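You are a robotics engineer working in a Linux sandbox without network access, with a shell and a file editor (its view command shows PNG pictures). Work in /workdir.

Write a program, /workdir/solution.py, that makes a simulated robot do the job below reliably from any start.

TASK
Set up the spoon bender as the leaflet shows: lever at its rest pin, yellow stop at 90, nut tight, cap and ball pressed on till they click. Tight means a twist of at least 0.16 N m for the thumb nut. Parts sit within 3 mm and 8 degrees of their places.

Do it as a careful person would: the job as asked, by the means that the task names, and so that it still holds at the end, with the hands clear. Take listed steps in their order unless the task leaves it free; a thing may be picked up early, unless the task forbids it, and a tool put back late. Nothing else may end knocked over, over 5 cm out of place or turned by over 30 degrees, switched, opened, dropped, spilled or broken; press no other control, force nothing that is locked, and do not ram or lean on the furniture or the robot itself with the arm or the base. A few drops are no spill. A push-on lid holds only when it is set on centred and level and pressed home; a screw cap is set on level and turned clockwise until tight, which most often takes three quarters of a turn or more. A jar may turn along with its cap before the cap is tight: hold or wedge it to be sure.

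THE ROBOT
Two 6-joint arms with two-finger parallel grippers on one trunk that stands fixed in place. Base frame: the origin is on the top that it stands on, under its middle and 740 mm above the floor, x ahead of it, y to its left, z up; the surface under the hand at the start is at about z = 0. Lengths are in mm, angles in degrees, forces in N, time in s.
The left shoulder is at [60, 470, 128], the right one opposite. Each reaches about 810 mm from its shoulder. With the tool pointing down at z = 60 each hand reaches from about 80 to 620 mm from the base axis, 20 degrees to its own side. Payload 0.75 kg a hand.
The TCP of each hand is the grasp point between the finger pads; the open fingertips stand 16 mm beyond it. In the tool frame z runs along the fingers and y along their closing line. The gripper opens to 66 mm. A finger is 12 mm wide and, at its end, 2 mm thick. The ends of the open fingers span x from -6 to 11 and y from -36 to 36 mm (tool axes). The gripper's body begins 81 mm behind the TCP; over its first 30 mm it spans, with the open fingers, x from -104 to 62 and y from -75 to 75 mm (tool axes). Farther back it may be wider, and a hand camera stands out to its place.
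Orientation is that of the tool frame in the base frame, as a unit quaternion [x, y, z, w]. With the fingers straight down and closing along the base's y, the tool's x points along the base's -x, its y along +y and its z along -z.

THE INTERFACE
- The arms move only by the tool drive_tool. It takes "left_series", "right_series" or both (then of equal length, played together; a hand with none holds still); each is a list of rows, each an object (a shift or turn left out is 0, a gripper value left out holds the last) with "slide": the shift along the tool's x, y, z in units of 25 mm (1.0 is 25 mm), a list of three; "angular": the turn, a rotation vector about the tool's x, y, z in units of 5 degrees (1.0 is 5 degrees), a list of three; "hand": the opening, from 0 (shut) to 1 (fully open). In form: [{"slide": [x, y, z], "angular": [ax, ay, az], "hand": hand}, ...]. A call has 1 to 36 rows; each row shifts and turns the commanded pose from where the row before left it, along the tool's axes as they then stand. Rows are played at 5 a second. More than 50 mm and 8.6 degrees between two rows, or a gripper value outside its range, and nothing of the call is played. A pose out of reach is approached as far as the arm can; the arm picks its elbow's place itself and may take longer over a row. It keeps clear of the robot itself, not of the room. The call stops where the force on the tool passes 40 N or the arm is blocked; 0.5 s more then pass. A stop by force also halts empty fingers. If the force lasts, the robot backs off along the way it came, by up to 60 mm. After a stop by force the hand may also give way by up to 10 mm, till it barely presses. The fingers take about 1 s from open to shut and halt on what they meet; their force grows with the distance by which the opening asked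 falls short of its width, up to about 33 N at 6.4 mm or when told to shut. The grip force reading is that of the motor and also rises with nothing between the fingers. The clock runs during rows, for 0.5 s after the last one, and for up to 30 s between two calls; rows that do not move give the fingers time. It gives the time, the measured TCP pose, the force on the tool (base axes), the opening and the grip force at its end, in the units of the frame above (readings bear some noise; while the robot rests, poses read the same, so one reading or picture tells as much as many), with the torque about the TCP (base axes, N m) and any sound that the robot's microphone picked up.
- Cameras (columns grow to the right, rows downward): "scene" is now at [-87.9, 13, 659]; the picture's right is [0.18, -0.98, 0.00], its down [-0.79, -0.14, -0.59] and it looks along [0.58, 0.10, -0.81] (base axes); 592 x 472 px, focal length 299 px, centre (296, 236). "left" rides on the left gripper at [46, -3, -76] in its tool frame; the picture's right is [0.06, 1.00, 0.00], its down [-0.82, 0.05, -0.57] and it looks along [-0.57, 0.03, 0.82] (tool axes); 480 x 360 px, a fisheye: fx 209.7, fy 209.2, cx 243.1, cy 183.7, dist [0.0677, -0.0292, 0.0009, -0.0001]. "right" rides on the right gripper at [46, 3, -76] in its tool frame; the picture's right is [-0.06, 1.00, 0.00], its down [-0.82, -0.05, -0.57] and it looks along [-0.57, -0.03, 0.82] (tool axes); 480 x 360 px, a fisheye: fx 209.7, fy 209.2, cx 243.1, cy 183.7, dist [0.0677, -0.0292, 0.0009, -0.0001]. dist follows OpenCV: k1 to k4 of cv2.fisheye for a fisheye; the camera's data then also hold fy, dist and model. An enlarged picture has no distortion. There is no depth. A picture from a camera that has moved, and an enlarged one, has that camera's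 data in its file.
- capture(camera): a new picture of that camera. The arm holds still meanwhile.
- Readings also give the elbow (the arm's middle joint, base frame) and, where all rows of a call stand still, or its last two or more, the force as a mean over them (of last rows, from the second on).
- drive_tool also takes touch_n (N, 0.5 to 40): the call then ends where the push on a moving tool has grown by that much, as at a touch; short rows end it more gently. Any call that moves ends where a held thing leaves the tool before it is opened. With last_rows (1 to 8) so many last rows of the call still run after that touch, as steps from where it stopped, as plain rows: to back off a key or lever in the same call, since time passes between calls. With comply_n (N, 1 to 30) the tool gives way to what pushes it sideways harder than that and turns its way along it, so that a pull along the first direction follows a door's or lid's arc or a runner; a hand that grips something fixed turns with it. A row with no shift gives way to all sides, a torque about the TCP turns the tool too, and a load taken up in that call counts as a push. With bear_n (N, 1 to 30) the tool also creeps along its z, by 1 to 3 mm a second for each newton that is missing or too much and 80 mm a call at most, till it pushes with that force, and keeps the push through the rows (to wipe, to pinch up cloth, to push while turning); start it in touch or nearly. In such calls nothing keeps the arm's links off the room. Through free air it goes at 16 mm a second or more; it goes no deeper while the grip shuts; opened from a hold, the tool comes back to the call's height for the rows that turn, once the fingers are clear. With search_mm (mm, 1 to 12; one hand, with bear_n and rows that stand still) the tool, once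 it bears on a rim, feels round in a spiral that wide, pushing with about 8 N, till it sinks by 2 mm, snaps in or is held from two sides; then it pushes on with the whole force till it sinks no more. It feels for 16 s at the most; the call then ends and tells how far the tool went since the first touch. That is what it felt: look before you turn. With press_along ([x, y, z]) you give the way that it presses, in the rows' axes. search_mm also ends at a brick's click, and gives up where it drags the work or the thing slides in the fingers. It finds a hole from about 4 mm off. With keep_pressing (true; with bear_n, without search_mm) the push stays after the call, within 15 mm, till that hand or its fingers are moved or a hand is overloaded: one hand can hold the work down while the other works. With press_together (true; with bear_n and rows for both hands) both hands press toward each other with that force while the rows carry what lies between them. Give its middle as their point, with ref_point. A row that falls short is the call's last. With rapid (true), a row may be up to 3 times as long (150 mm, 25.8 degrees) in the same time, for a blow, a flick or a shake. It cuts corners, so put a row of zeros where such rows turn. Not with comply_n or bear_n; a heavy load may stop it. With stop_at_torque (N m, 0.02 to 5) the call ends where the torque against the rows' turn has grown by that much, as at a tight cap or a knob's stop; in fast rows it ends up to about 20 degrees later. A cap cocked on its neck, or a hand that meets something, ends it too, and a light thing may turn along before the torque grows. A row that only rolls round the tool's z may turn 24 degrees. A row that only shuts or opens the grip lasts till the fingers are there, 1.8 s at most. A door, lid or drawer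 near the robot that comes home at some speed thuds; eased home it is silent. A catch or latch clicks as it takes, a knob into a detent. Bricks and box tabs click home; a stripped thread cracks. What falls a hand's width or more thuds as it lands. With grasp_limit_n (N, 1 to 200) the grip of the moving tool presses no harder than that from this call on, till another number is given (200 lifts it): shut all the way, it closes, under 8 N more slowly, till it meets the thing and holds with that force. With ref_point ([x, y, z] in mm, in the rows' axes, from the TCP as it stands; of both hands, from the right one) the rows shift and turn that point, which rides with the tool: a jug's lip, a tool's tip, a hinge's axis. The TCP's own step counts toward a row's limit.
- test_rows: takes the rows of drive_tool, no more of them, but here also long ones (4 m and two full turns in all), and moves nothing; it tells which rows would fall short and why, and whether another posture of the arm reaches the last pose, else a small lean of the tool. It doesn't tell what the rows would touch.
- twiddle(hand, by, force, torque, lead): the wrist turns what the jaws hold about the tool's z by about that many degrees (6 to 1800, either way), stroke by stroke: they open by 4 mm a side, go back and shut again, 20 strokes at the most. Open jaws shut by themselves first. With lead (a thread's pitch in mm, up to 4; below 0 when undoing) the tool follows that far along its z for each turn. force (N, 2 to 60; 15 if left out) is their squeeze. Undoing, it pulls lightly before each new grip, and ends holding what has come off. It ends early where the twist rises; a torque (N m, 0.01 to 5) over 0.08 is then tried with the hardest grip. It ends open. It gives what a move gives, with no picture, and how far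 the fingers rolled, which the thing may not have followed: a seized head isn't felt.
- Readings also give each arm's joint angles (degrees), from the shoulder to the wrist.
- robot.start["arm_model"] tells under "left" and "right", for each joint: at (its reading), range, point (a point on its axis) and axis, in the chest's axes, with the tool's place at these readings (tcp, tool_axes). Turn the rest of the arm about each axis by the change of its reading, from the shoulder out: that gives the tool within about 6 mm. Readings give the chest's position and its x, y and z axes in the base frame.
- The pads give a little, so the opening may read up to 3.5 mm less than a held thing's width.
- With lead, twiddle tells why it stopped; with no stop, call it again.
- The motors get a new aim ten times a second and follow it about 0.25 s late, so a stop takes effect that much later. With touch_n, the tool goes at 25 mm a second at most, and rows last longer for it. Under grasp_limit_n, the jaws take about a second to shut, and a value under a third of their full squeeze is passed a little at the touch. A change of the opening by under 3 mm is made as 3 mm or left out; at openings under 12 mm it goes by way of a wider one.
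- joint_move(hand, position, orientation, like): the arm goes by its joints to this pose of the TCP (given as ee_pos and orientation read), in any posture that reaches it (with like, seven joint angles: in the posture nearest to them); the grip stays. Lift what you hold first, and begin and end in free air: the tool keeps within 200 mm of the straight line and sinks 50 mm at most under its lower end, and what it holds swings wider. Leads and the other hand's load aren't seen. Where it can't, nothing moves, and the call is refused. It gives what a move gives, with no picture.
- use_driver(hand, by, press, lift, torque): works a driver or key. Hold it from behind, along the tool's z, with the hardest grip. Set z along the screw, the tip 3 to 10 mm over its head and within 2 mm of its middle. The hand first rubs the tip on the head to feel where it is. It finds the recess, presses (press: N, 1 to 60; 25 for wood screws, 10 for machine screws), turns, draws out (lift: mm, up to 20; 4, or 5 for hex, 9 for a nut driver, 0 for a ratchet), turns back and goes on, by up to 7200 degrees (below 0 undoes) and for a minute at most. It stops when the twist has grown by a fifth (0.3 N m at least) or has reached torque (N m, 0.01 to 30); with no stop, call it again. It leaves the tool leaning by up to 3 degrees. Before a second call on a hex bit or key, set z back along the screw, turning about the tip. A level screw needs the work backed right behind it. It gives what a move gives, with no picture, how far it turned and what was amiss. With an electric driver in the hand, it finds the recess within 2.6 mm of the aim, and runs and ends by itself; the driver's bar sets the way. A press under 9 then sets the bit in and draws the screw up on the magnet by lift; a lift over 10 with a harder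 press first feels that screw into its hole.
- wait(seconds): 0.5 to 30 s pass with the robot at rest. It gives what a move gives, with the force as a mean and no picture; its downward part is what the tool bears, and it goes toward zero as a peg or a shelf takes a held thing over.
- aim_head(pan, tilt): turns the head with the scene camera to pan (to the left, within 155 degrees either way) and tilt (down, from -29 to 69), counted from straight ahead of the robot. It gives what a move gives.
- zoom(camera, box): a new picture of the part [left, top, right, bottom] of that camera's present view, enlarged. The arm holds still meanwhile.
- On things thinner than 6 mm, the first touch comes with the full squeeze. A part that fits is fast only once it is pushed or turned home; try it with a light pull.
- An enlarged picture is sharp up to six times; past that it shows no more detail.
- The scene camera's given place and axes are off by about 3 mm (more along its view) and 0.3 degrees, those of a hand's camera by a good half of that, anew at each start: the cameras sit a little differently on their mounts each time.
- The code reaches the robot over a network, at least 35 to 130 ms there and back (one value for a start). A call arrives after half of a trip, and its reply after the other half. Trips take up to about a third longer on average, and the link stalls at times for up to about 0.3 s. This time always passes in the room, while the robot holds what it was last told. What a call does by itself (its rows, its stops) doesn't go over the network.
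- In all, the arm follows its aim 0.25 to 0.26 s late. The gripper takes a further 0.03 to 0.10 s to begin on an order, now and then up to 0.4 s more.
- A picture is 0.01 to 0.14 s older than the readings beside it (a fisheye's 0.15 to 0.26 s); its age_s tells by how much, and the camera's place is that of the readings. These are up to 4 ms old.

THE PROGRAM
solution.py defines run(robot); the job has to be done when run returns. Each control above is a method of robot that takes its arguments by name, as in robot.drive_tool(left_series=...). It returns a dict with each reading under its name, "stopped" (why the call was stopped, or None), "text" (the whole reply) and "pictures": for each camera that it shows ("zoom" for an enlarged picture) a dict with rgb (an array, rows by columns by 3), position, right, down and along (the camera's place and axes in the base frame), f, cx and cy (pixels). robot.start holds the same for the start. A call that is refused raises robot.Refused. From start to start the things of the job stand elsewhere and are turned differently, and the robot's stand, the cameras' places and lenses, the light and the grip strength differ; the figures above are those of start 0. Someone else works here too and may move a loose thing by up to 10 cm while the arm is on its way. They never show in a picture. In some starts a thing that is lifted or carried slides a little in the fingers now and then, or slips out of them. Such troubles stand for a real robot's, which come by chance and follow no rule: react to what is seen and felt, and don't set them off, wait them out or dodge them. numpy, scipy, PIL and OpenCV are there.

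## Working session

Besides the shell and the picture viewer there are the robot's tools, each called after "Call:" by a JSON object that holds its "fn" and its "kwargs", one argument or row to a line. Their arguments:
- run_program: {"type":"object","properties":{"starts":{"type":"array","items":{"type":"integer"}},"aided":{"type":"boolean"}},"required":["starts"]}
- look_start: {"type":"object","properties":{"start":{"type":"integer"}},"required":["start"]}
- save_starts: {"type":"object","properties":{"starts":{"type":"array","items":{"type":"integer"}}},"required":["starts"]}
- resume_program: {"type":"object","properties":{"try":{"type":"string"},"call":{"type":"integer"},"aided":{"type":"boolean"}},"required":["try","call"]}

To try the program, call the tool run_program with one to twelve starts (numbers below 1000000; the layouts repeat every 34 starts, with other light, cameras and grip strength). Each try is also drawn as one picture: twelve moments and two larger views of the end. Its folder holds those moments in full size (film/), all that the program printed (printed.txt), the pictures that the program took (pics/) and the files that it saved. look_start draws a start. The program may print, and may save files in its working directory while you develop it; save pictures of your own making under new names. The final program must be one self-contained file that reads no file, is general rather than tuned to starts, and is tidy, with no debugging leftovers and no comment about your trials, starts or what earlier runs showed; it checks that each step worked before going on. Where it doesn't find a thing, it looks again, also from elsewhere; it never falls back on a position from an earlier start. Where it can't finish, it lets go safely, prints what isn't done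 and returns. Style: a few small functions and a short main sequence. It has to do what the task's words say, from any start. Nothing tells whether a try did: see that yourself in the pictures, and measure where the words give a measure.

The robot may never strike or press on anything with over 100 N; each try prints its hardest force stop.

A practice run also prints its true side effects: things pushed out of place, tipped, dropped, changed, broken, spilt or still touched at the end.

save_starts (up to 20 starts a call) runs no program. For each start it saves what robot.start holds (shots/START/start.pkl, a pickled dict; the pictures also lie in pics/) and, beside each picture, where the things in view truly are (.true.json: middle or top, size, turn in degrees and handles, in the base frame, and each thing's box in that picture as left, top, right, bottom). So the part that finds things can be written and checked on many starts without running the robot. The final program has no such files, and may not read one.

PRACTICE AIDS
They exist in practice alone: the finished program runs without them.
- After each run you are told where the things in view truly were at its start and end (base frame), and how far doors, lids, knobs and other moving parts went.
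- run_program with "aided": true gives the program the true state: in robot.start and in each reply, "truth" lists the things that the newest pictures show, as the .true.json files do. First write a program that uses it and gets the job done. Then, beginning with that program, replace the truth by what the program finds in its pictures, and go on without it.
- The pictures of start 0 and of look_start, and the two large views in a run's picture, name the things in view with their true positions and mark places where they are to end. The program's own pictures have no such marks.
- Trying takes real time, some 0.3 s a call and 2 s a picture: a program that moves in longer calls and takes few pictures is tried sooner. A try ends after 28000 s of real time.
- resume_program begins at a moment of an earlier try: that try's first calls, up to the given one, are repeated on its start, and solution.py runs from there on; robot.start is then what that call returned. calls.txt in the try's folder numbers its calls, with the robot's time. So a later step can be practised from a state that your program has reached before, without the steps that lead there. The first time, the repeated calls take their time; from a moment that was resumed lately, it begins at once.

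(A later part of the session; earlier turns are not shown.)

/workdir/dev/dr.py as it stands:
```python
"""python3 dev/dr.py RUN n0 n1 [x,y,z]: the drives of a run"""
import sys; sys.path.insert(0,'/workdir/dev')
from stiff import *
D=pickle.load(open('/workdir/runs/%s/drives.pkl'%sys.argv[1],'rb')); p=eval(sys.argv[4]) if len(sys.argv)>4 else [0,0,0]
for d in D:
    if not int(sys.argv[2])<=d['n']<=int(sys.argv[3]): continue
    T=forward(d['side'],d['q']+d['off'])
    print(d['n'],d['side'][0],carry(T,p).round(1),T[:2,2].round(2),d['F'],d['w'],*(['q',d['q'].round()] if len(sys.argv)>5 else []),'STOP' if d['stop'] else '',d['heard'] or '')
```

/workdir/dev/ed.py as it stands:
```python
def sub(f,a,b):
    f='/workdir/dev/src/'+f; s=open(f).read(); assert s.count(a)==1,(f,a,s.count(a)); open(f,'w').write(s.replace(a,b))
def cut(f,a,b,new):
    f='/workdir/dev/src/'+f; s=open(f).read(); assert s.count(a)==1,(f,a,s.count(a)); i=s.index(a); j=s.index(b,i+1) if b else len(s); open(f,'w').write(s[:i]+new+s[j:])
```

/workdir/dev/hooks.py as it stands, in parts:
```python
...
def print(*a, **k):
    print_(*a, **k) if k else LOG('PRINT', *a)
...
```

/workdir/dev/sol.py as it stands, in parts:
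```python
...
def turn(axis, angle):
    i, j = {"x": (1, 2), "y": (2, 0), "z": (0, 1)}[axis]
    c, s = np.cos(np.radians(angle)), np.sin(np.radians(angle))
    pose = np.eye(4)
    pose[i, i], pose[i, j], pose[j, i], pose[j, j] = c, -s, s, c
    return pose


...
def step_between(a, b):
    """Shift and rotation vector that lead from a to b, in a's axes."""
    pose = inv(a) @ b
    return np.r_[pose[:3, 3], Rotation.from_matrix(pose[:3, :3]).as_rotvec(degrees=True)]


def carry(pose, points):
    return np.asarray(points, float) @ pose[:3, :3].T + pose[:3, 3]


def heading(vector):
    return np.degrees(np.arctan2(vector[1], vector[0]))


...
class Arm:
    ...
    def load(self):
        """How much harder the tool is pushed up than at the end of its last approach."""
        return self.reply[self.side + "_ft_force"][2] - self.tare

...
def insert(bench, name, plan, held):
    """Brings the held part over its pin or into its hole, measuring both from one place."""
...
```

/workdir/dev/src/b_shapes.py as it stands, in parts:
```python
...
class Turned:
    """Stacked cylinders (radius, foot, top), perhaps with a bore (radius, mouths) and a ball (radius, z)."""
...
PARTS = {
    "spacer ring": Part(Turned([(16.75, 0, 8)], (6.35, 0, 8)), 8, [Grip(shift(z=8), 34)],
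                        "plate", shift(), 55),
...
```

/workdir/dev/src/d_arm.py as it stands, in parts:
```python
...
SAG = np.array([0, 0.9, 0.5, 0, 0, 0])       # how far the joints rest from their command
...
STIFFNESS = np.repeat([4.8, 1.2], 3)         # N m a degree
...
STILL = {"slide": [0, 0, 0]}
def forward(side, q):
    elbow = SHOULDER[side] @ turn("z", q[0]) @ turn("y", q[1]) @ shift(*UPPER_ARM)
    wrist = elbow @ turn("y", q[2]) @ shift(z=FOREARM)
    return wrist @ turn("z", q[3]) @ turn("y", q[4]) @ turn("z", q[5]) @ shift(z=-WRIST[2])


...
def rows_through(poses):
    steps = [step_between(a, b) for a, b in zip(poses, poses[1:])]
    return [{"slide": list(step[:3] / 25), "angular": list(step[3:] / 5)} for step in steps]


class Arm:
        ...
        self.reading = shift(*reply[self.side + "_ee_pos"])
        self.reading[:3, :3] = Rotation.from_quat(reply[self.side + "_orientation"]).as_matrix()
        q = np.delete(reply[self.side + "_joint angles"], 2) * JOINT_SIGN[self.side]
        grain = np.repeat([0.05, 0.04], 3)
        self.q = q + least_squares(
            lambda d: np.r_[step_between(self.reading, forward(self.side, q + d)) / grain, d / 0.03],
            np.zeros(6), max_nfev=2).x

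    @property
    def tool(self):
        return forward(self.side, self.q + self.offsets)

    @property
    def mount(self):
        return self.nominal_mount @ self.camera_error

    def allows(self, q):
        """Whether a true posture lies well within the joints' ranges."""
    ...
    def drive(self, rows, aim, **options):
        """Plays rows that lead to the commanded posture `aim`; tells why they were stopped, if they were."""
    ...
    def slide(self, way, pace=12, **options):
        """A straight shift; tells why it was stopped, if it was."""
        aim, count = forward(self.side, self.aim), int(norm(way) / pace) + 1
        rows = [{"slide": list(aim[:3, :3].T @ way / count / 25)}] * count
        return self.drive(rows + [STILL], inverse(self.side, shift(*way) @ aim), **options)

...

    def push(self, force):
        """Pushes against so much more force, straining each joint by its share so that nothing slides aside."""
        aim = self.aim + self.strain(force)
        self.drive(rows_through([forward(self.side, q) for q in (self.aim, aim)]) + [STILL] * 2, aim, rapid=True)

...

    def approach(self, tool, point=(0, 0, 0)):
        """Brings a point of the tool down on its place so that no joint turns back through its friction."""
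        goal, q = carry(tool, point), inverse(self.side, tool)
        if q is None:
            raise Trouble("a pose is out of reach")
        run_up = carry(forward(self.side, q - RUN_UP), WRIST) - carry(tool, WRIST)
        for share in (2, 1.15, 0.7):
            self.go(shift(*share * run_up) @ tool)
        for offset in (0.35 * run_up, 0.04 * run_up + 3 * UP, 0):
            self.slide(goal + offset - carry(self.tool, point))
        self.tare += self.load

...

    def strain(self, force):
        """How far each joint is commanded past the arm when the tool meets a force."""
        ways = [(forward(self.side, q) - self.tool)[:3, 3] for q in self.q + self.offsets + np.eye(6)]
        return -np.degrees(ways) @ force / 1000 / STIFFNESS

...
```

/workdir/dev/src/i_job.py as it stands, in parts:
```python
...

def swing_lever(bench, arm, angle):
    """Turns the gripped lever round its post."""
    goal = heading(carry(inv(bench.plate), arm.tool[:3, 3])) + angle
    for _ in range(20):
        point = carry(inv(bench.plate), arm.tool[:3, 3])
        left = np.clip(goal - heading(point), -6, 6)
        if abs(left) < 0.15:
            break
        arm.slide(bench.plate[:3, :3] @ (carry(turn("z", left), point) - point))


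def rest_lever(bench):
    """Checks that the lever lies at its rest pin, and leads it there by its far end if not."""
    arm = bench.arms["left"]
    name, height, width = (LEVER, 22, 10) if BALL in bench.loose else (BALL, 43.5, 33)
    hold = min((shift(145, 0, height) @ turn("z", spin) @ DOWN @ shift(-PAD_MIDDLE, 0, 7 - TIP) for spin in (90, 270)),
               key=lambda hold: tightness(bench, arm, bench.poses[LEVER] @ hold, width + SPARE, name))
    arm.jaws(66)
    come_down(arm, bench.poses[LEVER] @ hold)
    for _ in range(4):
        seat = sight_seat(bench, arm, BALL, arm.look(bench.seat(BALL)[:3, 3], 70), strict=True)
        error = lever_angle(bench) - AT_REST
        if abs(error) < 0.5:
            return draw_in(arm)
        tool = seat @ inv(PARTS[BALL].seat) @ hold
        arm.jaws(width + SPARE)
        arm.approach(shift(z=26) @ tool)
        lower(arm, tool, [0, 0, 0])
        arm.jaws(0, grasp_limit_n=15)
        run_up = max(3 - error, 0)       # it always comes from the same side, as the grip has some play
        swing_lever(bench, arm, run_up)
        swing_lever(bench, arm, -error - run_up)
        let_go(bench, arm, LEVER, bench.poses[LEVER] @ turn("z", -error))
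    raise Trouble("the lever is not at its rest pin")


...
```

```bash
cd /workdir; python3 - <<'E'
import sys; sys.path.insert(0,'dev')
from ed import *
cut('d_arm.py','    def push(self','    def approach(','''    def push(self, force, torque=(0, 0, 0)):
        """Pushes against so much more force and torque, straining each joint by its share."""
        aim = self.aim + self.strain(force, torque)
        self.drive(rows_through([forward(self.side, q) for q in (self.aim, aim)]) + [STILL] * 2, aim, rapid=True)

    def relax(self):
        """Takes all strain off the joints, so that the hand stays where it is when it is freed."""
        self.push(*(np.negative(self.reply[self.side + key]) for key in ("_ft_force", "_ft_torque")))
        self.aim = self.q - SAG

''')
cut('d_arm.py','    def strain(self','''    @property
    def holding''','''    def strain(self, force, torque=(0, 0, 0)):
        """How far each joint is commanded past the arm when the tool meets a force and a torque."""
        ways = [step_between(self.tool, forward(self.side, q)) for q in self.q + self.offsets + np.eye(6)]
        wrench = np.array([np.degrees(force) / 1000, torque]) @ self.tool[:3, :3]
        return -(ways @ wrench.ravel()) / STIFFNESS

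''')
sub('i_job.py','''        run_up = max(3 - error, 0)       # it always comes from the same side, as the grip has some play
        swing_lever(bench, arm, run_up)
        swing_lever(bench, arm, -error - run_up)
''','''        swing_lever(bench, arm, -error)
''')
cut('i_job.py','def swing_lever','def rest_lever','''def swing_lever(bench, arm, angle):
    """Turns the gripped lever round its post, never turning back through its friction."""
    goal, way = heading(carry(inv(bench.plate), arm.tool[:3, 3])) + angle, np.sign(angle)
    for _ in range(40):
        point = carry(inv(bench.plate), arm.tool[:3, 3])
        left = (goal - heading(point)) * way
        if left < 0.1:
            break
        step = way * np.clip(0.7 * left, 0.35, 6)
        if arm.slide(bench.plate[:3, :3] @ (carry(turn("z", step), point) - point)):
            break


''')
sub('b_shapes.py','Turned([(16.75, 0, 8)]','Turned([(16.82, 0, 8)]')
E
R=runs/031_start37; sed -n '/== forming die 0/,/== forming die 2/p' $R/log.txt | cut -c1-200 | head -14; python3 dev/dr.py 031_start37 203 213 "[0,0,0]" q | cut -c1-150;  grep -B1 -A2 "== angle stop 0" $R/log.txt; grep -B1 "== angle stop 1" $R/log.txt; grep "^cal" $R/log.txt | cut -c1-200
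```

```text
== forming die 0 t 326.6
  close v38 sup 0.78
  close v38 sup 0.78
  moved [6.44 2.06 0.52] [-0.05  0.07 -0.  ] 
 take left w 36 slant 0 tilt 0 to [325.89 175.96  48.  ] 0
   # 207 {'left hand out of reach, approached as far as the arm can': "row 1 (row 1: the arm would meet the robot's body; short by 7.0 mm and"}
   # 208 {'left hand out of reach, approached as far as the arm can': "row 1 (row 1: the arm would meet the robot's body; short by 8.0 mm and"}
   # 209 {'left hand out of reach, approached as far as the arm can': "row 1 (row 1: the arm would meet the robot's body; short by 10.0 mm an"}
   # 212 {'left hand out of reach, approached as far as the arm can': "row 1 (row 1: the arm would meet the robot's body; short by 3.0 mm and"}
   # 216 {'left hand out of reach, approached as far as the arm can': "row 1 (row 1: the arm would meet the robot's body; short by 3.0 mm and"}
   # 219 {'left hand out of reach, approached as far as the arm can': "row 1 (row 1: the arm would meet the robot's body; short by 3.0 mm and"}
   # 220 {'left hand out of reach, approached as far as the arm can': "row 1 (row 1: the arm would meet the robot's body; short by 3.0 mm and"}
   # 221 {'left hand out of reach, approached as far as the arm can': "row 1 (row 1: the arm would meet the robot's body; short by 3.0 mm and"}
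   # 223 {'left hand out of reach, approached as far as the arm can': "row 1 (row 1: the arm would meet the robot's body; short by 3.0 mm and"}
203 l [213.4 435.3  84.2] [0.02 0.01] [2.0, -1.9, 0.7] 48.0 q [ -13.  -35.  150.    0.   65. -132.]  
204 l [222.2 429.9  68.4] [ 0.01 -0.  ] [0.1, 0.6, 2.7] 48.0 q [ -13.  -30.  150.   -1.   60. -132.]  
205 l [220.4 430.5  58.6] [-0.01  0.  ] [1.9, 0.6, 2.1] 48.0 q [ -13.  -28.  151.   -1.   58. -132.]  
206 l [221.7 429.6  54.6] [ 0. -0.] [0.2, -0.5, 1.7] 48.0 q [ -13.  -27.  152.   -1.   57. -132.]  
207 l [221.6 429.6  54.5] [ 0. -0.] [1.2, 0.5, 2.4] 48.0 q [ -13.  -27.  152.   -1.   57. -132.]  
208 l [221.5 429.7  54.4] [ 0. -0.] [0.4, 0.2, 2.1] 48.0 q [ -13.  -27.  152.   -1.   57. -132.]  
209 l [221.3 429.7  54.3] [ 0. -0.] [-0.1, -0.7, 2.6] 48.0 q [ -13.  -27.  152.   -1.   57. -132.]  
210 l [221.2 429.8  54.2] [ 0. -0.] [0.0, -0.2, 2.5] 48.0 q [ -13.  -27.  152.   -1.   57. -132.]  
211 l [221.  429.8  54.1] [ 0. -0.] [0.3, -0.8, 1.5] 48.0 q [ -13.  -27.  152.   -1.   57. -132.]  
212 l [220.9 429.9  54.1] [ 0. -0.] [-0.1, 0.0, 2.0] 48.0 q [ -13.  -27.  152.   -1.   57. -132.]  
213 l [220.9 429.9  54. ] [-0. -0.] [0.2, -0.2, 0.8] 48.0 q [ -13.  -27.  152.   -1.   57. -132.]  
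state 757 angle stop
== angle stop 0 t 1095.9
PRINT the arm did not get where it was sent
state 761 angle stop
state 761 angle stop
== angle stop 1 t 1099.2
cal [-1.11  0.34 -0.62  0.82 -1.   -2.02 -0.1  -0.97 -0.18  0.09  0.09 -0.17] [ 0.2  -0.03  0.43 -0.23 -1.27 -1.89 -1.81 -0.68 -0.22  0.3  -0.06 -0.03] [ 2.91  2.57 -5.64 -0.04  0.08 -0.11  5.4  -4.57
```

```bash
cd /workdir; R=runs/031_start37; sed -n '/== forming die 0/,/== thumb nut 0/p' $R/log.txt | grep -v "#" | cut -c1-160 | sed -n '5,22p'; python3 - <<'E'
import sys; sys.path.insert(0,'/workdir/dev')
from stiff import *
D=pickle.load(open('runs/031_start37/drives.pkl','rb'))
for d in D:
    if 755<=d['n']<=763: print(d['n'],d['side'][0],d['rows'],d['q'].round(),(d['aim']-d['q']).round(1),d['F'])
for d in D:
    if 228<=d['n']<=330 and d['q'][2]>145 and (d['n']%8==0 or d['o']): print(d['n'],forward('left',d['q']+d['off'])[:3,3].round(),d['q'].round(),d['w'])
E
grep -h "would meet" runs/*/log.txt | wc -l; grep -l "would meet" runs/*/log.txt; cat dev/room.py | head -30
```

```text
 take left w 36 slant 0 tilt 0 to [325.89 175.96  48.  ] 0
PRINT the fingers met something beside the forming die
PRINT the arm did not get where it was sent
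state 262 forming die
== forming die 2 t 397.2
survey {'handle': (234, -72, 11, 81), 'cap': (366, -78, 0, 0), 'angle': (456, -53, -1, 0), 'nut': (246, 329, 0, 0), 'roller': (449, 113, 0, 0), 'die': (216, 429
  close v41 sup 0.89
  close v41 sup 0.89
  moved [6.29 2.2  0.18] [0.02 0.05 0.  ] 
 take left w 36 slant 0 tilt 0 to [325.89 175.96  48.  ] 0
  held v42 sup 0.83 [ 1.79  0.01 21.4 ] [ 1.12 -0.62 -0.36  0.6   0.43  0.  ] w 35.5
  held v45 sup 0.85 [ 1.59 -0.59 20.92] [-0.13 -0.62  0.48 -0.29 -0.4   0.  ] w 35.5
  entry [ 1.34 -0.71 39.68] [-0.74 -0.61 -0.04]
  stuck [ 0.2   1.   25.04] [0.7, 0.1, 5.5] 35.5
  stuck [ 1.49 -0.51 -0.3 ] [-0.5, 1.3, 8.2] 35.5
  close v46 sup 0.85
  seat [ 0.04  0.35  0.3  -0.05 -0.05 -0.  ]
state 315 thumb nut
757 l 11 [-58.  -2.  98.  -1.  84. -57.] [ 0.4 -0.6 -0.8  0.2  1.4  0.4] [3.0, -5.2, 1.9]
758 l 12 [ -7. -21. 110.  -2.  93.   2.] [ 0.1  0.5 -2.1  1.2  1.5  0.4] [3.8, -1.4, 2.2]
759 r 2 [  8. -22. 107.   0.  93.   2.] [-0.3  0.4 -1.3  0.4  0.2 -0.3] [0.1, -0.3, 1.2]
760 r 24 [ 46.  52.  34.   0.  96. 123.] [-0.1  2.  -6.7  0.3  3.1 -0.1] [-8.8, -9.1, -3.3]
761 r 19 [  8. -19. 107.   0.  93.   2.] [-0.4 -1.4  0.5  0.  -0.1 -0.4] [4.4, 1.3, 2.4]
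762 l 16 [-39.  16.  90.  -0.  74.  -8.] [ 0.1  0.5 -1.   0.7  1.1  0.1] [-0.4, 0.9, 0.5]
232 [220. 430.  53.] [ -13.  -27.  152.   -1.   57. -132.] 48.0
240 [220. 430.  53.] [ -13.  -27.  152.   -1.   57. -132.] 48.0
248 [220. 430.  53.] [ -13.  -27.  152.   -1.   57. -132.] 48.0
256 [219. 430.  53.] [ -13.  -27.  152.   -1.   57. -132.] 48.0
280 [226. 430.  42.] [-12. -24. 152.  -1.  53.  18.] 48.0
288 [225. 429.  21.] [-13. -20. 155.  -1.  47.  18.] 48.0
289 [224. 429.  21.] [-13. -20. 155.  -1.  47.  18.] 35.5
35
runs/021_start1/log.txt
runs/023_start3/log.txt
runs/030_start1/log.txt
runs/031_start37/log.txt
from fitp2 import *
v=view('runs/009_start1/pics/004_scene.png')
print('wall',v.on_level([[1495-1184,284],[1720-1184,269],[1240-1184,303]],0))
print('torch foot',v.on_level([[1267-1184,403],[1454-1184,387]],0),'top',v.on_level([[1242-1184,279],[1446-1184,266]],265))
ims=[]
for s in range(20):
    v=view(f'shots/{s}/pics/000_scene.png')
    X,Y=np.meshgrid(np.arange(750,-150,-3.),np.arange(800,-400,-3.),indexing='ij')
    px=v.pixels(np.stack([X,Y,0*X],-1)).astype(np.float32)
    im=cv2.remap(v.picture['rgb'],px[...,0],px[...,1],cv2.INTER_LINEAR)
    im=np.clip(im*1.3,0,255).astype(np.uint8)
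    for y in (600,650,700): im[::4,int((800-y)/3)]=(255,0,255)
    ims.append(im)
    th={}
    for c in ('scene','left','right'):
        for t in json.load(open(f'shots/{s}/pics/000_{c}.true.json'))['things']: th[(t['name'],tuple(t['centre']))]=t
    print(s,' '.join('%s(%d,%d,%d)'%(t['name'].replace(' ','')[-9:],*t['centre'][:2],t['yaw']) for t in th.values() if ('rack' in t['name'] or 'tube' in t['name']) and t['centre'][1]>-215))
montage(ims,'view/m.png',5,400)
```

```bash
cd /workdir; ls; ls dev dev/src; wc -l dev/src/*; cat dev/build.sh
```

```text
dev
pics
runs
shots
solution.py
start0
view
dev:
V.pkl
V2.pkl
base.py
build.sh
cl.py
closeshow.py
closetest.py
dr.py
drops.py
ed.py
err1.py
err2.py
findtest.py
fitf.py
fitp.py
fitp2.py
fr.py
geo.py
hooks.py
kin.py
mont.py
mos.py
none.py
p2.py
p3.py
p4.py
p5.py
p6.py
p7.py
p8.py
plantest.py
plate0.py
plate1.py
plate2.py
room.py
s.sh
sol.py
sol_prev.py
src
stiff.py
sum.py
surv.py
survall.py
truthw.py
x1.py

dev/src:
a_geometry.py
b_shapes.py
c_vision.py
d_arm.py
e_world.py
f_find.py
g_plan.py
h_hands.py
i_job.py
   84 dev/src/a_geometry.py
  172 dev/src/b_shapes.py
  128 dev/src/c_vision.py
  183 dev/src/d_arm.py
  159 dev/src/e_world.py
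  220 dev/src/f_find.py
  153 dev/src/g_plan.py
  142 dev/src/h_hands.py
  197 dev/src/i_job.py
 1438 total
#!/bin/bash
# usage: build.sh [harness.py]  -> solution.py
cd /workdir; cat dev/src/*.py > dev/sol.py
if [ -n "$1" ]; then cat dev/sol.py dev/hooks.py "$1" > solution.py; else cp dev/sol.py solution.py; fi
python3 -m py_compile solution.py && rm -rf __pycache__
```

```bash
cd /workdir; cat dev/src/a_geometry.py dev/src/b_shapes.py
```

```text
"""Sets up the spoon bender as its leaflet shows.

Poses are 4 x 4 matrices in the base frame; lengths are in mm and angles in degrees.
The arms calibrate themselves on the blue plate, every part is measured by fitting its
outline to camera pictures, and every step is checked before the next one begins.
"""
import itertools
from collections import namedtuple
from functools import cached_property

import cv2
import numpy as np
from numpy.linalg import inv, norm
from scipy.ndimage import gaussian_filter, map_coordinates
from scipy.optimize import least_squares
from scipy.spatial import cKDTree
from scipy.spatial.transform import Rotation


class Trouble(Exception):
    """A step went wrong; the caller may try it again."""


# ---------------------------------------------------------------- poses

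def shift(x=0.0, y=0.0, z=0.0):
    pose = np.eye(4)
    pose[:3, 3] = x, y, z
    return pose


def turn(axis, angle):
    i, j = {"x": (1, 2), "y": (2, 0), "z": (0, 1)}[axis]
    c, s = np.cos(np.radians(angle)), np.sin(np.radians(angle))
    pose = np.eye(4)
    pose[i, i], pose[i, j], pose[j, i], pose[j, j] = c, -s, s, c
    return pose


def placed(pose, point):
    """The same orientation at another point."""
    pose = pose.copy()
    pose[:3, 3] = point
    return pose


def nudge(step):
    """The pose for a shift and a rotation vector."""
    pose = shift(*step[:3])
    pose[:3, :3] = cv2.Rodrigues(np.radians(step[3:]))[0]
    return pose


def step_between(a, b):
    """Shift and rotation vector that lead from a to b, in a's axes."""
    pose = inv(a) @ b
    return np.r_[pose[:3, 3], Rotation.from_matrix(pose[:3, :3]).as_rotvec(degrees=True)]


def carry(pose, points):
    return np.asarray(points, float) @ pose[:3, :3].T + pose[:3, 3]


def heading(vector):
    return np.degrees(np.arctan2(vector[1], vector[0]))


def lean(vector):
    """Angle between a unit vector and the vertical."""
    return np.degrees(np.arccos(np.clip(vector[2], -1, 1)))


def pointing(axis):
    """The orientation with its z along an axis and its y level."""
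    return turn("z", heading(axis)) @ turn("y", lean(axis / norm(axis)))


def grid(half, pitch):
    """Points of a disc in the xy plane."""
    line = np.arange(-int(half / pitch), int(half / pitch) + 1) * pitch
    points = np.array(np.meshgrid(line, line, [0.0])).reshape(3, -1).T
    return points[norm(points, axis=1) <= half]


# ---------------------------------------------------------------- shapes
# Called with the place of an eye, a shape gives its visible edges: points, tangents and cues.

ANY, BLUE, LIGHT = range(3)          # an edge is any change, or a rise in blueness or lightness


def segment(a, b, count):
    a, b = np.array(a, float), np.array(b, float)
    points = a + (np.arange(count)[:, None] + 0.5) / count * (b - a)
    return points, np.tile((b - a) / norm(b - a), (count, 1))


def circle(radius, z, count, centre=(0, 0)):
    angle = -np.arange(count) * 2 * np.pi / count
    c, s = np.cos(angle), np.sin(angle)
    return np.c_[centre[0] + radius * c, centre[1] + radius * s, 0 * c + z], np.c_[s, -c, 0 * c]


def joined(pieces, cue=ANY):
    points, tangents = (np.vstack(column) for column in zip(*pieces))
    return points, tangents, np.full(len(points), cue)


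def unhidden(solid, edges, eye):
    rays = eye - edges[0]
    steps = np.geomspace(0.7, 60, 12)[:, None, None] * rays / norm(rays, axis=1, keepdims=True)
    free = solid.distance(edges[0] + steps).min(0) > -0.05
    return [column[free] for column in edges]


class Box:
    def __init__(self, low, high):
        self.low, self.high = np.array(low, float), np.array(high, float)

    def distance(self, points):
        gaps = np.maximum(self.low - points, points - self.high)
        return norm(np.maximum(gaps, 0), axis=-1) + np.minimum(gaps.max(-1), 0)

    def rim(self, eye, pitch):
        """Its outline, counter-clockwise: the foot of the sides that face the eye, else their top."""
        (x0, y0, foot), (x1, y1, top) = self.low, self.high
        corners = [(x0, y0), (x1, y0), (x1, y1), (x0, y1)]
        heights = np.where([eye[1] < y0, eye[0] > x1, eye[1] > y1, eye[0] < x0], foot, top)
        return [segment((*a, z), (*b, z), int(norm(np.subtract(a, b)) / pitch) + 6)
                for a, b, z in zip(corners, corners[1:] + corners[:1], heights)]

    def __call__(self, eye):
        return joined(self.rim(eye, 12))

    def filled(self, pitch):
        axes = [np.linspace(a, b, int((b - a) / pitch) + 2) for a, b in zip(self.low, self.high)]
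        return np.array(np.meshgrid(*axes)).reshape(3, -1).T


class Turned:
    """Stacked cylinders (radius, foot, top), perhaps with a bore (radius, mouths) and a ball (radius, z)."""

    def __init__(self, cylinders, bore=(0,), ball=(0, 0)):
        self.cylinders, self.bore, self.ball = cylinders, bore, ball

    def distance(self, points):
        rho, z = norm(points[..., :2], axis=-1), points[..., 2]
        gaps = [np.maximum(rho - r, np.maximum(foot - z, z - top)) for r, foot, top in self.cylinders]
        return np.min(gaps + [np.hypot(rho, z - self.ball[1]) - self.ball[0]], axis=0)

    def __call__(self, eye):
        edges, (bore, *mouths) = [], self.bore
        for r, foot, top in self.cylinders:
            edges += [circle(r, z, int(3 * r) + 8) for z in (foot, top)]
            aside = np.arccos(min(r / norm(eye[:2]), 1))
            for angle in np.radians(heading(eye)) + np.array([-aside, aside]):
                x, y = r * np.cos(angle), r * np.sin(angle)
                edges.append(segment((x, y, foot), (x, y, top), int((top - foot) / 2.5) + 1))
        edges += [circle(bore, z, 20) for z in mouths]
        if self.ball[0]:
            sine = self.ball[0] / norm(eye - [0, 0, self.ball[1]])
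            frame = shift(z=self.ball[1]) @ pointing(eye - [0, 0, self.ball[1]])
            points, tangents = circle(self.ball[0] * np.sqrt(1 - sine ** 2), self.ball[0] * sine, 50)
            edges.append((carry(frame, points), tangents @ frame[:3, :3].T))
        return unhidden(self, joined(edges), eye)


class Lever:
    """A bar with its hole at the origin, and the pins for the roller and the ball on its x axis."""
    bar = Box((-17, -15, 0), (160, 15, 10))
    pins = {37.5: Turned([(5, 10, 43)]), 145: Turned([(5, 10, 29)])}

    def distance(self, points):
        gaps = [pin.distance(points - [x, 0, 0]) for x, pin in self.pins.items()]
        return np.min(gaps + [self.bar.distance(points)], axis=0)

    def __call__(self, eye):
        edges = [circle(6.35, 10, 24)] + self.bar.rim(eye, 6)
        for x, pin in self.pins.items():
            points, tangents, _ = pin(eye - [x, 0, 0])
            edges.append((points + [x, 0, 0], tangents))
        return unhidden(self, joined(edges), eye)


def bar_sides(eye):
    return joined(Box((55, -15, 0), (160, 15, 10)).rim(eye, 3)[::2])


# The plate's frame: origin at the foot of the post, x along the resting lever.
PLATE_TOP = 30.0
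PLATE, PAD = Box((-75, -60, 0), (140, 95, 0)), Box((102, -16, 0), (128, 40, 8))
HOLES = {"90": (-22.2, 61.1), "60": (11.3, 64.0), "30": (41.8, 49.8), "lone": (-42, -36)}
PLATE_SOLIDS = [Box((-75, -60, -30), (140, 95, 0)), PAD, Box((-6, -6, 0), (6, 6, 55)),
                Box((84, -24.5, 0), (92, -16.5, 22))]


def plate_shape(eye):
    edges = PLATE.rim(eye, 4) + [(points, -tangents) for points, tangents in PAD.rim(eye, 8)]
    holes = [circle(5.2, 0, 20, centre) for centre in HOLES.values()]
    return [np.concatenate(pair) for pair in zip(joined(edges, BLUE), joined(holes, LIGHT))]


# A grip: a frame between the pads, the width there, the turns about that frame's z that suit it,
# and how far the fingertips reach past the frame.
Grip = namedtuple("Grip", "frame width spins reach", defaults=[range(0, 360, 15), 7])
BALL_GRIPS = [Grip(shift(z=33.5), 33, reach=9), Grip(shift(z=9), 22, (0, 180)),
              Grip(shift(z=25) @ turn("y", -90), 50, (90, 270)),
              Grip(shift(z=33.5) @ turn("y", -90), 33, (-28, -14, 14, 28, 152, 166, 194, 208))]

# A part sits at `seat` on the plate or the lever, `depth` below where it first meets its pin or hole;
# without turning or pressing it comes nearer than `loose` to its seat. They are in the leaflet's order.
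Part = namedtuple("Part", "shape height grips on seat depth loose", defaults=[4])
LEVER, NUT, CAP, BALL = "bending lever", "thumb nut", "push cap", "ball handle"
PARTS = {
    "spacer ring": Part(Turned([(16.82, 0, 8)], (6.35, 0, 8)), 8, [Grip(shift(z=8), 34)],
                        "plate", shift(), 55),
    LEVER: Part(Lever(), 44, [Grip(shift(37.5, 0, 19.5), 10, (90, 270))],
                "plate", shift(z=8) @ turn("z", 4), 47),
    "forming die": Part(Turned([(18, 0.3, 23.7)], (6.35, 0.3, 23.7)), 24, [Grip(shift(z=13), 36, reach=9)],
                        "plate", shift(z=18), 37),
    NUT: Part(Turned([(8.7, 0, 14), (15.6, 14, 23.8)], (5.3, 0, 23.8)), 24,
              [Grip(shift(z=20), 30.5, reach=8), Grip(shift(z=5), 17.4, reach=4)],
              "plate", shift(z=42.5), 12.5, 11),
    "roller": Part(Turned([(13, 0.3, 23.7)], (5.3, 0.3, 23.7)), 24, [Grip(shift(z=13), 26)],
                   LEVER, shift(37.5, 0, 10), 34),
    CAP: Part(Turned([(9, 0, 13)], (5.3, 0)), 16, [Grip(shift(z=9), 18, reach=6.5)],
              LEVER, shift(37.5, 0, 35), 9, 3),
    BALL: Part(Turned([(11, 0, 21)], (5.3, 0), (16.5, 33.5)), 50, BALL_GRIPS,
               LEVER, shift(145, 0, 10), 20, 8),
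    "angle stop": Part(Turned([(5, 0.6, 16), (7.9, 16, 41)]), 42, [Grip(shift(z=30), 16, reach=9)],
                       "plate", shift(*HOLES["90"], -16), 16),
    "tall stop": Part(Turned([(5, 0.6, 16), (12, 16, 57), (11, 18, 58)]), 58, [Grip(shift(z=37), 24, reach=13)],
                      "plate", shift(*HOLES["lone"], -16), 16),
}


# The hand, in the tool's frame.
TIP, PAD_MIDDLE = 17.0, 2.5
PADS = [PAD_MIDDLE, 0.0, 0.0]
HAND_BODY = np.vstack([box.filled(25) for box in (
    Box((-30, -75, -120), (30, 75, -81)), Box((-108, -25, -145), (-55, 25, -81)),
    Box((45, -12, -90), (62, 12, -68)), Box((-35, -35, -225), (35, 35, -150)))])


def finger_corners(width, back):
    """The corners of both fingers' cross-sections at some distance from their tips."""
    xs, ys = (-2 - 0.36 * min(back, 60), 7.7 + 0.2 * back), (0.1 * back - 0.1, 2.9 + 0.42 * min(back, 66))
    return np.array([[x, side * (width / 2 + y), TIP - back] for side in (-1, 1) for y in ys for x in xs])


def finger_shape(width):
    tip, neck = finger_corners(width, 0), finger_corners(width, 26)
    edges = [segment(tip[k + a], other[k + b], 14) for k in (0, 4)
             for a, other, b in ((0, tip, 1), (0, neck, 0), (3, neck, 3))]
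    return lambda eye: joined(edges)
```

```bash
cd /workdir; cat dev/src/c_vision.py dev/src/d_arm.py
```

```text
# ---------------------------------------------------------------- measuring in pictures

Fit = namedtuple("Fit", "pose support weight")     # support: the share of the outline that is seen
NO_FIT = Fit(None, 0, None)


def camera_pose(picture):
    pose = shift(*picture["position"])
    axes = np.column_stack([picture[key] for key in ("right", "down", "along")])
    pose[:3, :3] = Rotation.from_matrix(axes).as_matrix()
    return pose


class View:
    """An undistorted picture; `locate` tells its camera's pose by the errors known at the time."""

    def __init__(self, picture, locate, depth=750):
        self.locate, self.pose, self.f, self.depth = locate, locate(), picture["f"], depth
        self.centre = np.array([picture["cx"], picture["cy"]]) - 0.5
        self.rgb = cv2.GaussianBlur(picture["rgb"].astype(np.float32), (0, 0), 0.9)
        self.size = np.array(self.rgb.shape[1::-1])
        red, _, blue = np.moveaxis(self.rgb, 2, 0)
        self.cues = {BLUE: np.log(np.maximum(blue - red, 0) + 12) / 2, LIGHT: np.log(blue + 8)}
        self.tones = np.log(self.rgb + 12)
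        self.clear = np.pad(np.ones(self.size[::-1] - 8, bool), 4)

    def pixels(self, points):
        local = carry(inv(self.pose), points)
        return local[..., :2] / np.maximum(local[..., 2:], 1) * self.f + self.centre

    def cells(self, pixels):
        x, y = np.moveaxis(np.clip(pixels + 0.5, 0, self.size - 1).astype(int), -1, 0)
        return y, x

    def shows(self, pixels):
        return self.clear[self.cells(pixels)]

    def on_level(self, pixels, z):
        """Where the rays through these pixels meet a level plane."""
        flat = (np.asarray(pixels, float) - self.centre) / self.f
        rays = np.insert(flat, 2, 1, axis=-1) @ self.pose[:3, :3].T
        return self.pose[:3, 3] + rays * (z - self.pose[2, 3]) / np.minimum(rays[..., 2:], -1e-3)

    def outline(self, shape, pose):
        """A shape's visible edge points: own coordinates, pixels, pixel normals and cues."""
        points, tangents, cues = shape(carry(inv(pose), self.pose[:3, 3]))
        pixels = self.pixels(carry(pose, points))
        along = self.pixels(carry(pose, points + 0.1 * tangents)) - pixels
        normals = along[:, ::-1] * [1, -1] / (norm(along, axis=1, keepdims=True) + 1e-9)
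        return points, pixels, normals, cues

    @cached_property
    def grain(self):
        """Each pixel's edge as a complex number: its clearness, and its direction doubled."""
        width = max(self.f / self.depth, 1.4)
        down, right = np.gradient(cv2.GaussianBlur(self.tones, (0, 0), 0.4 * width), axis=(0, 1))
        slopes = (right + 1j * down) * width
        return gaussian_filter((slopes ** 2).sum(2) / ((abs(slopes) ** 2).sum(2) + 0.04 ** 2), 0.8 * width)

    @cached_property
    def tints(self):
        """Each pixel's tint against the table's, which fills most of the working area."""
        pixels = self.pixels(grid(250, 10) + [300, 100, 0])
        tones = self.tones - np.median(sample(self.tones, pixels[self.shows(pixels)]), axis=0)
        return tones @ np.array([[1 / 3, 1, 0], [1 / 3, -1, -1], [1 / 3, 0, 1]], np.float32)

    def match(self, shape, attitude, spots):
        """Score and pose where, of some neighbouring spots, a shape's outline follows the edges best."""
        points, _, normals, _ = self.outline(shape, shift(*spots.mean(0)) @ attitude)
        cells = self.cells(self.pixels(carry(attitude, points[::2]) + spots[:, None]))
        scores = (((self.grain[cells] * (normals[::2] @ [1, -1j]) ** 2).real - 0.1) * self.clear[cells]).sum(1)
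        return scores.max(), shift(*spots[scores.argmax()]) @ attitude

    def covered(self, things):
        """The mask of the pixels that these things (pose, shape) fill."""
        mask = np.zeros(self.rgb.shape[:2], np.uint8)
        for pose, shape in things:
            pixels = np.clip(self.outline(shape, pose)[1], -9000, 9000)
            cv2.fillConvexPoly(mask, cv2.convexHull(pixels.astype(np.int32)), 1)
        return mask


def sample(image, pixels):
    if image.ndim == 3:
        return np.stack([sample(image[..., k], pixels) for k in range(3)], -1)
    return map_coordinates(image, [pixels[..., 1], pixels[..., 0]], order=1, mode="nearest")


def nearest_edges(view, pixels, normals, cues, reach):
    """For each point: how far along its normal the likeliest edge lies, and whether there is one."""
    steps = np.arange(-reach - 3, reach + 3.1, 0.5)
    line = pixels[:, None] + steps[:, None] * normals[:, None]
    tones, colours = sample(view.tones, line), sample(view.rgb, line)
    strength = norm(tones[:, 4:] - tones[:, :-4], axis=2) * 2
    for cue, image in view.cues.items():
        profile = sample(image, line[cues == cue])
        strength[cues == cue] = profile[:, 4:] - profile[:, :-4]
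    steps, rows = steps[2:-2], np.arange(len(pixels))
    peak = (strength >= np.roll(strength, 1, 1)) & (strength >= np.roll(strength, -1, 1))
    merit = peak * np.sqrt(np.clip(strength, 0, 0.8)) * np.exp(-0.5 * (steps / reach) ** 2)
    best = merit[:, 4:-4].argmax(1) + 4
    near = best[:, None] + np.arange(-3, 4)
    slope = norm(colours[:, 3:-1] - colours[:, 1:-3], axis=2)[rows[:, None], near] ** 4 + 1e-9
    found = peak[rows, best] & (strength[rows, best] > 0.13) & view.shows(pixels)
    return (slope * steps[near]).sum(1) / slope.sum(1), found


def refine(views, shape, guess, spread, reaches=(4, 3, 2, 2), start=None):
    """Pulls a shape onto the edges in the views; spread says how far each of its axes may give."""
    pose, prior = guess if start is None else start, np.diag(np.asarray(spread, float) ** -2)
    for reach in reaches:
        slopes, gaps, shown = [], [], 0
        for view in views:
            points, pixels, normals, cues = view.outline(shape, pose)
            gap, found = nearest_edges(view, pixels, normals, cues, reach)
            moved = [view.pixels(carry(pose @ nudge(step), points)) for step in np.eye(6) * 0.01]
            slopes.append((((moved - pixels) * normals).sum(2).T * 100)[found])
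            gaps.append(gap[found])
            shown += view.shows(pixels).sum()
        slopes, gaps, step = np.vstack(slopes), np.concatenate(gaps), np.zeros(6)
        for scale in np.geomspace(reach, max(0.6, reach / 5), 8):
            trust = (1 + ((gaps - slopes @ step) / scale) ** 2) ** -2 / (2 * scale) ** 2
            weight = slopes.T @ (slopes * trust[:, None])
            step = np.linalg.solve(weight + prior, slopes.T @ (trust * gaps) - prior @ step_between(guess, pose))
        pose = pose @ nudge(step)
    return Fit(pose, (abs(gaps - slopes @ step) < 1).sum() / max(shown, 40), weight)


# ---------------------------------------------------------------- the arms

SHOULDER = {"left": shift(60, 470, 128), "right": shift(60, -470, 128)}
JOINT_SIGN = {"left": np.array([-1, 1, 1, -1, 1, -1]), "right": np.ones(6)}
JOINT_LOW = np.array([-130, -45, 28, -100, 16, -160])
JOINT_HIGH = np.array([130, 67, 168, 100, 120, 160])
UPPER_ARM, FOREARM, WRIST = (60, 0, 300), 300, (0, 0, -200)
SAG = np.array([0, 0.9, 0.5, 0, 0, 0])       # how far the joints rest from their command
RUN_UP = np.array([0.8, 1.9, 1.5, 0, 0, 0])  # more than the joints' friction bands
STIFFNESS = np.repeat([4.8, 1.2], 3)         # N m a degree
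UP, DOWN = np.array([0, 0, 1.0]), turn("y", 180)
STILL = {"slide": [0, 0, 0]}


def forward(side, q):
    elbow = SHOULDER[side] @ turn("z", q[0]) @ turn("y", q[1]) @ shift(*UPPER_ARM)
    wrist = elbow @ turn("y", q[2]) @ shift(z=FOREARM)
    return wrist @ turn("z", q[3]) @ turn("y", q[4]) @ turn("z", q[5]) @ shift(z=-WRIST[2])


def inverse(side, tool):
    """Joint angles for a tool pose, or None if it is out of reach."""
    x, y, z = carry(inv(SHOULDER[side]) @ tool, WRIST)
    upper, crank = norm(UPPER_ARM), np.arctan2(UPPER_ARM[0], UPPER_ARM[2])
    cosine = (x * x + y * y + z * z - upper ** 2 - FOREARM ** 2) / (2 * upper * FOREARM)
    if abs(cosine) > 1:
        return None
    bend = np.arccos(cosine)
    rise = np.arctan2(np.hypot(x, y), z) - np.arctan2(FOREARM * np.sin(bend), upper + FOREARM * cosine)
    q = np.degrees([np.arctan2(y, x), rise - crank, bend + crank])
    wrist = turn("y", -q[1] - q[2]) @ turn("z", -q[0]) @ tool
    return np.r_[q, heading(wrist[:2, 2]), lean(wrist[:3, 2]), heading([-wrist[2, 0], wrist[2, 1]])]


def rows_through(poses):
    steps = [step_between(a, b) for a, b in zip(poses, poses[1:])]
    return [{"slide": list(step[:3] / 25), "angular": list(step[3:] / 5)} for step in steps]


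class Arm:
    """One arm: its readings, the errors found in them, and its moves in true coordinates."""

    def __init__(self, robot, side):
        self.robot, self.side = robot, side
        self.offsets, self.camera_error = np.zeros(6), np.eye(4)
        self.read(robot.start)
        self.lens = robot.start["pictures"][side]
        self.nominal_mount = inv(self.reading) @ camera_pose(self.lens)
        self.aim, self.shut, self.clicked, self.tare, self.way_up = self.q - SAG, False, False, 0.0, None

    def read(self, reply):
        self.reply, self.width = reply, reply[self.side + "_gripper_width"]
        self.reading = shift(*reply[self.side + "_ee_pos"])
        self.reading[:3, :3] = Rotation.from_quat(reply[self.side + "_orientation"]).as_matrix()
        q = np.delete(reply[self.side + "_joint angles"], 2) * JOINT_SIGN[self.side]
        grain = np.repeat([0.05, 0.04], 3)
        self.q = q + least_squares(
            lambda d: np.r_[step_between(self.reading, forward(self.side, q + d)) / grain, d / 0.03],
            np.zeros(6), max_nfev=2).x

    @property
    def tool(self):
        return forward(self.side, self.q + self.offsets)

    @property
    def mount(self):
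        return self.nominal_mount @ self.camera_error

    def allows(self, q):
        """Whether a true posture lies well within the joints' ranges."""
        return q is not None and ((q - self.offsets > JOINT_LOW) & (q - self.offsets < JOINT_HIGH)).all()

    def drive(self, rows, aim, **options):
        """Plays rows that lead to the commanded posture `aim`; tells why they were stopped, if they were."""
        for first in range(0, len(rows), 36):
            self.read(self.robot.drive_tool(**{self.side + "_series": rows[first:first + 36]}, **options))
            self.clicked |= any(sound in str(self.reply.get("heard")) for sound in ("snap", "click"))
            if self.reply["stopped"]:
                break
        self.aim = self.q - SAG if self.reply["stopped"] or aim is None else aim
        if "left the tool" in str(self.reply["stopped"]) and not self.holding:
            raise Trouble("the part slipped out of the fingers")
        return self.reply["stopped"]

    def swing(self, *postures, pace=30):
        """Goes through true postures, all joints turning evenly; the command keeps its lead."""
        aims = [self.aim] + [q - self.offsets + self.aim - self.q for q in postures]
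        poses = [forward(self.side, self.aim)]
        for a, b in zip(aims, aims[1:]):
            probe = [forward(self.side, q) for q in np.linspace(a, b, 7)]
            steps = np.array([step_between(*pair) for pair in zip(probe, probe[1:])]) * 6
            count = int(max(norm(steps[:, :3], axis=1).max() / pace, norm(steps[:, 3:], axis=1).max() / 7)) + 1
            poses += [forward(self.side, q) for q in np.linspace(a, b, count + 1)[1:]]
        if self.drive(rows_through(poses) + [STILL], aims[-1]):
            raise Trouble("a move was cut short: " + self.reply["stopped"])
        if abs(self.aim + SAG - self.q).max() > 5:
            self.aim = self.q - SAG
            raise Trouble("the arm did not get where it was sent")

    def go(self, tool, pace=20):
        q = inverse(self.side, tool)
        if q is None:
            raise Trouble("a pose is out of reach")
        self.swing(q, pace=pace)

    def slide(self, way, pace=12, **options):
        """A straight shift; tells why it was stopped, if it was."""
        aim, count = forward(self.side, self.aim), int(norm(way) / pace) + 1
        rows = [{"slide": list(aim[:3, :3].T @ way / count / 25)}] * count
        return self.drive(rows + [STILL], inverse(self.side, shift(*way) @ aim), **options)

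    def roll(self, angle, pace, **options):
        """Turns the hand about the middle of its pads; tells why it was stopped, if it was."""
        count = int(abs(angle) / pace) + 1
        rows = [{"angular": [0, 0, angle / count / 5]}] * count
        return self.drive(rows + [STILL], self.aim + [0, 0, 0, 0, 0, angle], ref_point=PADS, **options)

    def push(self, force, torque=(0, 0, 0)):
        """Pushes against so much more force and torque, straining each joint by its share."""
        aim = self.aim + self.strain(force, torque)
        self.drive(rows_through([forward(self.side, q) for q in (self.aim, aim)]) + [STILL] * 2, aim, rapid=True)

    def relax(self):
        """Takes all strain off the joints, so that the hand stays where it is when it is freed."""
        self.push(*(np.negative(self.reply[self.side + key]) for key in ("_ft_force", "_ft_torque")))
        self.aim = self.q - SAG

    def approach(self, tool, point=(0, 0, 0)):
        """Brings a point of the tool down on its place so that no joint turns back through its friction."""
        goal, q = carry(tool, point), inverse(self.side, tool)
        if q is None:
            raise Trouble("a pose is out of reach")
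        run_up = carry(forward(self.side, q - RUN_UP), WRIST) - carry(tool, WRIST)
        for share in (2, 1.15, 0.7):
            self.go(shift(*share * run_up) @ tool)
        for offset in (0.35 * run_up, 0.04 * run_up + 3 * UP, 0):
            self.slide(goal + offset - carry(self.tool, point))
        self.tare += self.load

    @property
    def load(self):
        """How much harder the tool is pushed up than at the end of its last approach."""
        return self.reply[self.side + "_ft_force"][2] - self.tare

    def strain(self, force, torque=(0, 0, 0)):
        """How far each joint is commanded past the arm when the tool meets a force and a torque."""
        ways = [step_between(self.tool, forward(self.side, q)) for q in self.q + self.offsets + np.eye(6)]
        wrench = np.array([np.degrees(force) / 1000, torque]) @ self.tool[:3, :3]
        return -(ways @ wrench.ravel()) / STIFFNESS

    @property
    def holding(self):
        return self.shut and self.width > 4

    @property
    def twist(self):
        return self.reply[self.side + "_ft_torque"][2]

    def jaws(self, width, **options):
        self.shut = width == 0
        self.drive([{"hand": float(np.clip(width / 66, 0, 1))}, STILL], self.aim, **options)

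    def look(self, point=None, radius=None, fingers=False):
        """An enlarged view round a point, or a wide one; the fingers are blanked unless they are wanted."""
        box, local = [100, 0, 380, 280], 130 * UP
        if point is not None:
            local = carry(inv(self.tool @ self.mount), point)
            angle = np.arctan2(norm(local[:2]), local[2])
            bent = angle * np.polyval([*self.lens["dist"][::-1], 1], angle ** 2) * self.lens["f"]
            half = np.clip(radius / norm(local) * self.lens["f"], 40, 140)
            middle = local[:2] / norm(local[:2]) * bent + [self.lens["cx"], self.lens["cy"]]
            middle = np.clip(middle, half, [480 - half, 360 - half])
            box = [*(middle - half), *(middle + half)]
        picture = self.robot.zoom(camera=self.side, box=[int(v) for v in box])["pictures"]["zoom"]
        q, seen_from = self.q, inv(forward(self.side, self.q)) @ camera_pose(picture)
        view = View(picture, lambda: forward(self.side, q + self.offsets) @ seen_from @ self.camera_error, local[2])
        if not fingers:
            corners = np.hstack([finger_corners(self.width, back) + [[1, 0, 1]] for back in (0, 26, 66)])
            pair = [(self.tool, lambda eye, p=points: joined([(p, p)])) for points in corners.reshape(2, -1, 3)]
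            view.clear &= cv2.dilate(view.covered(pair), np.ones((7, 7))) == 0
        return view
```

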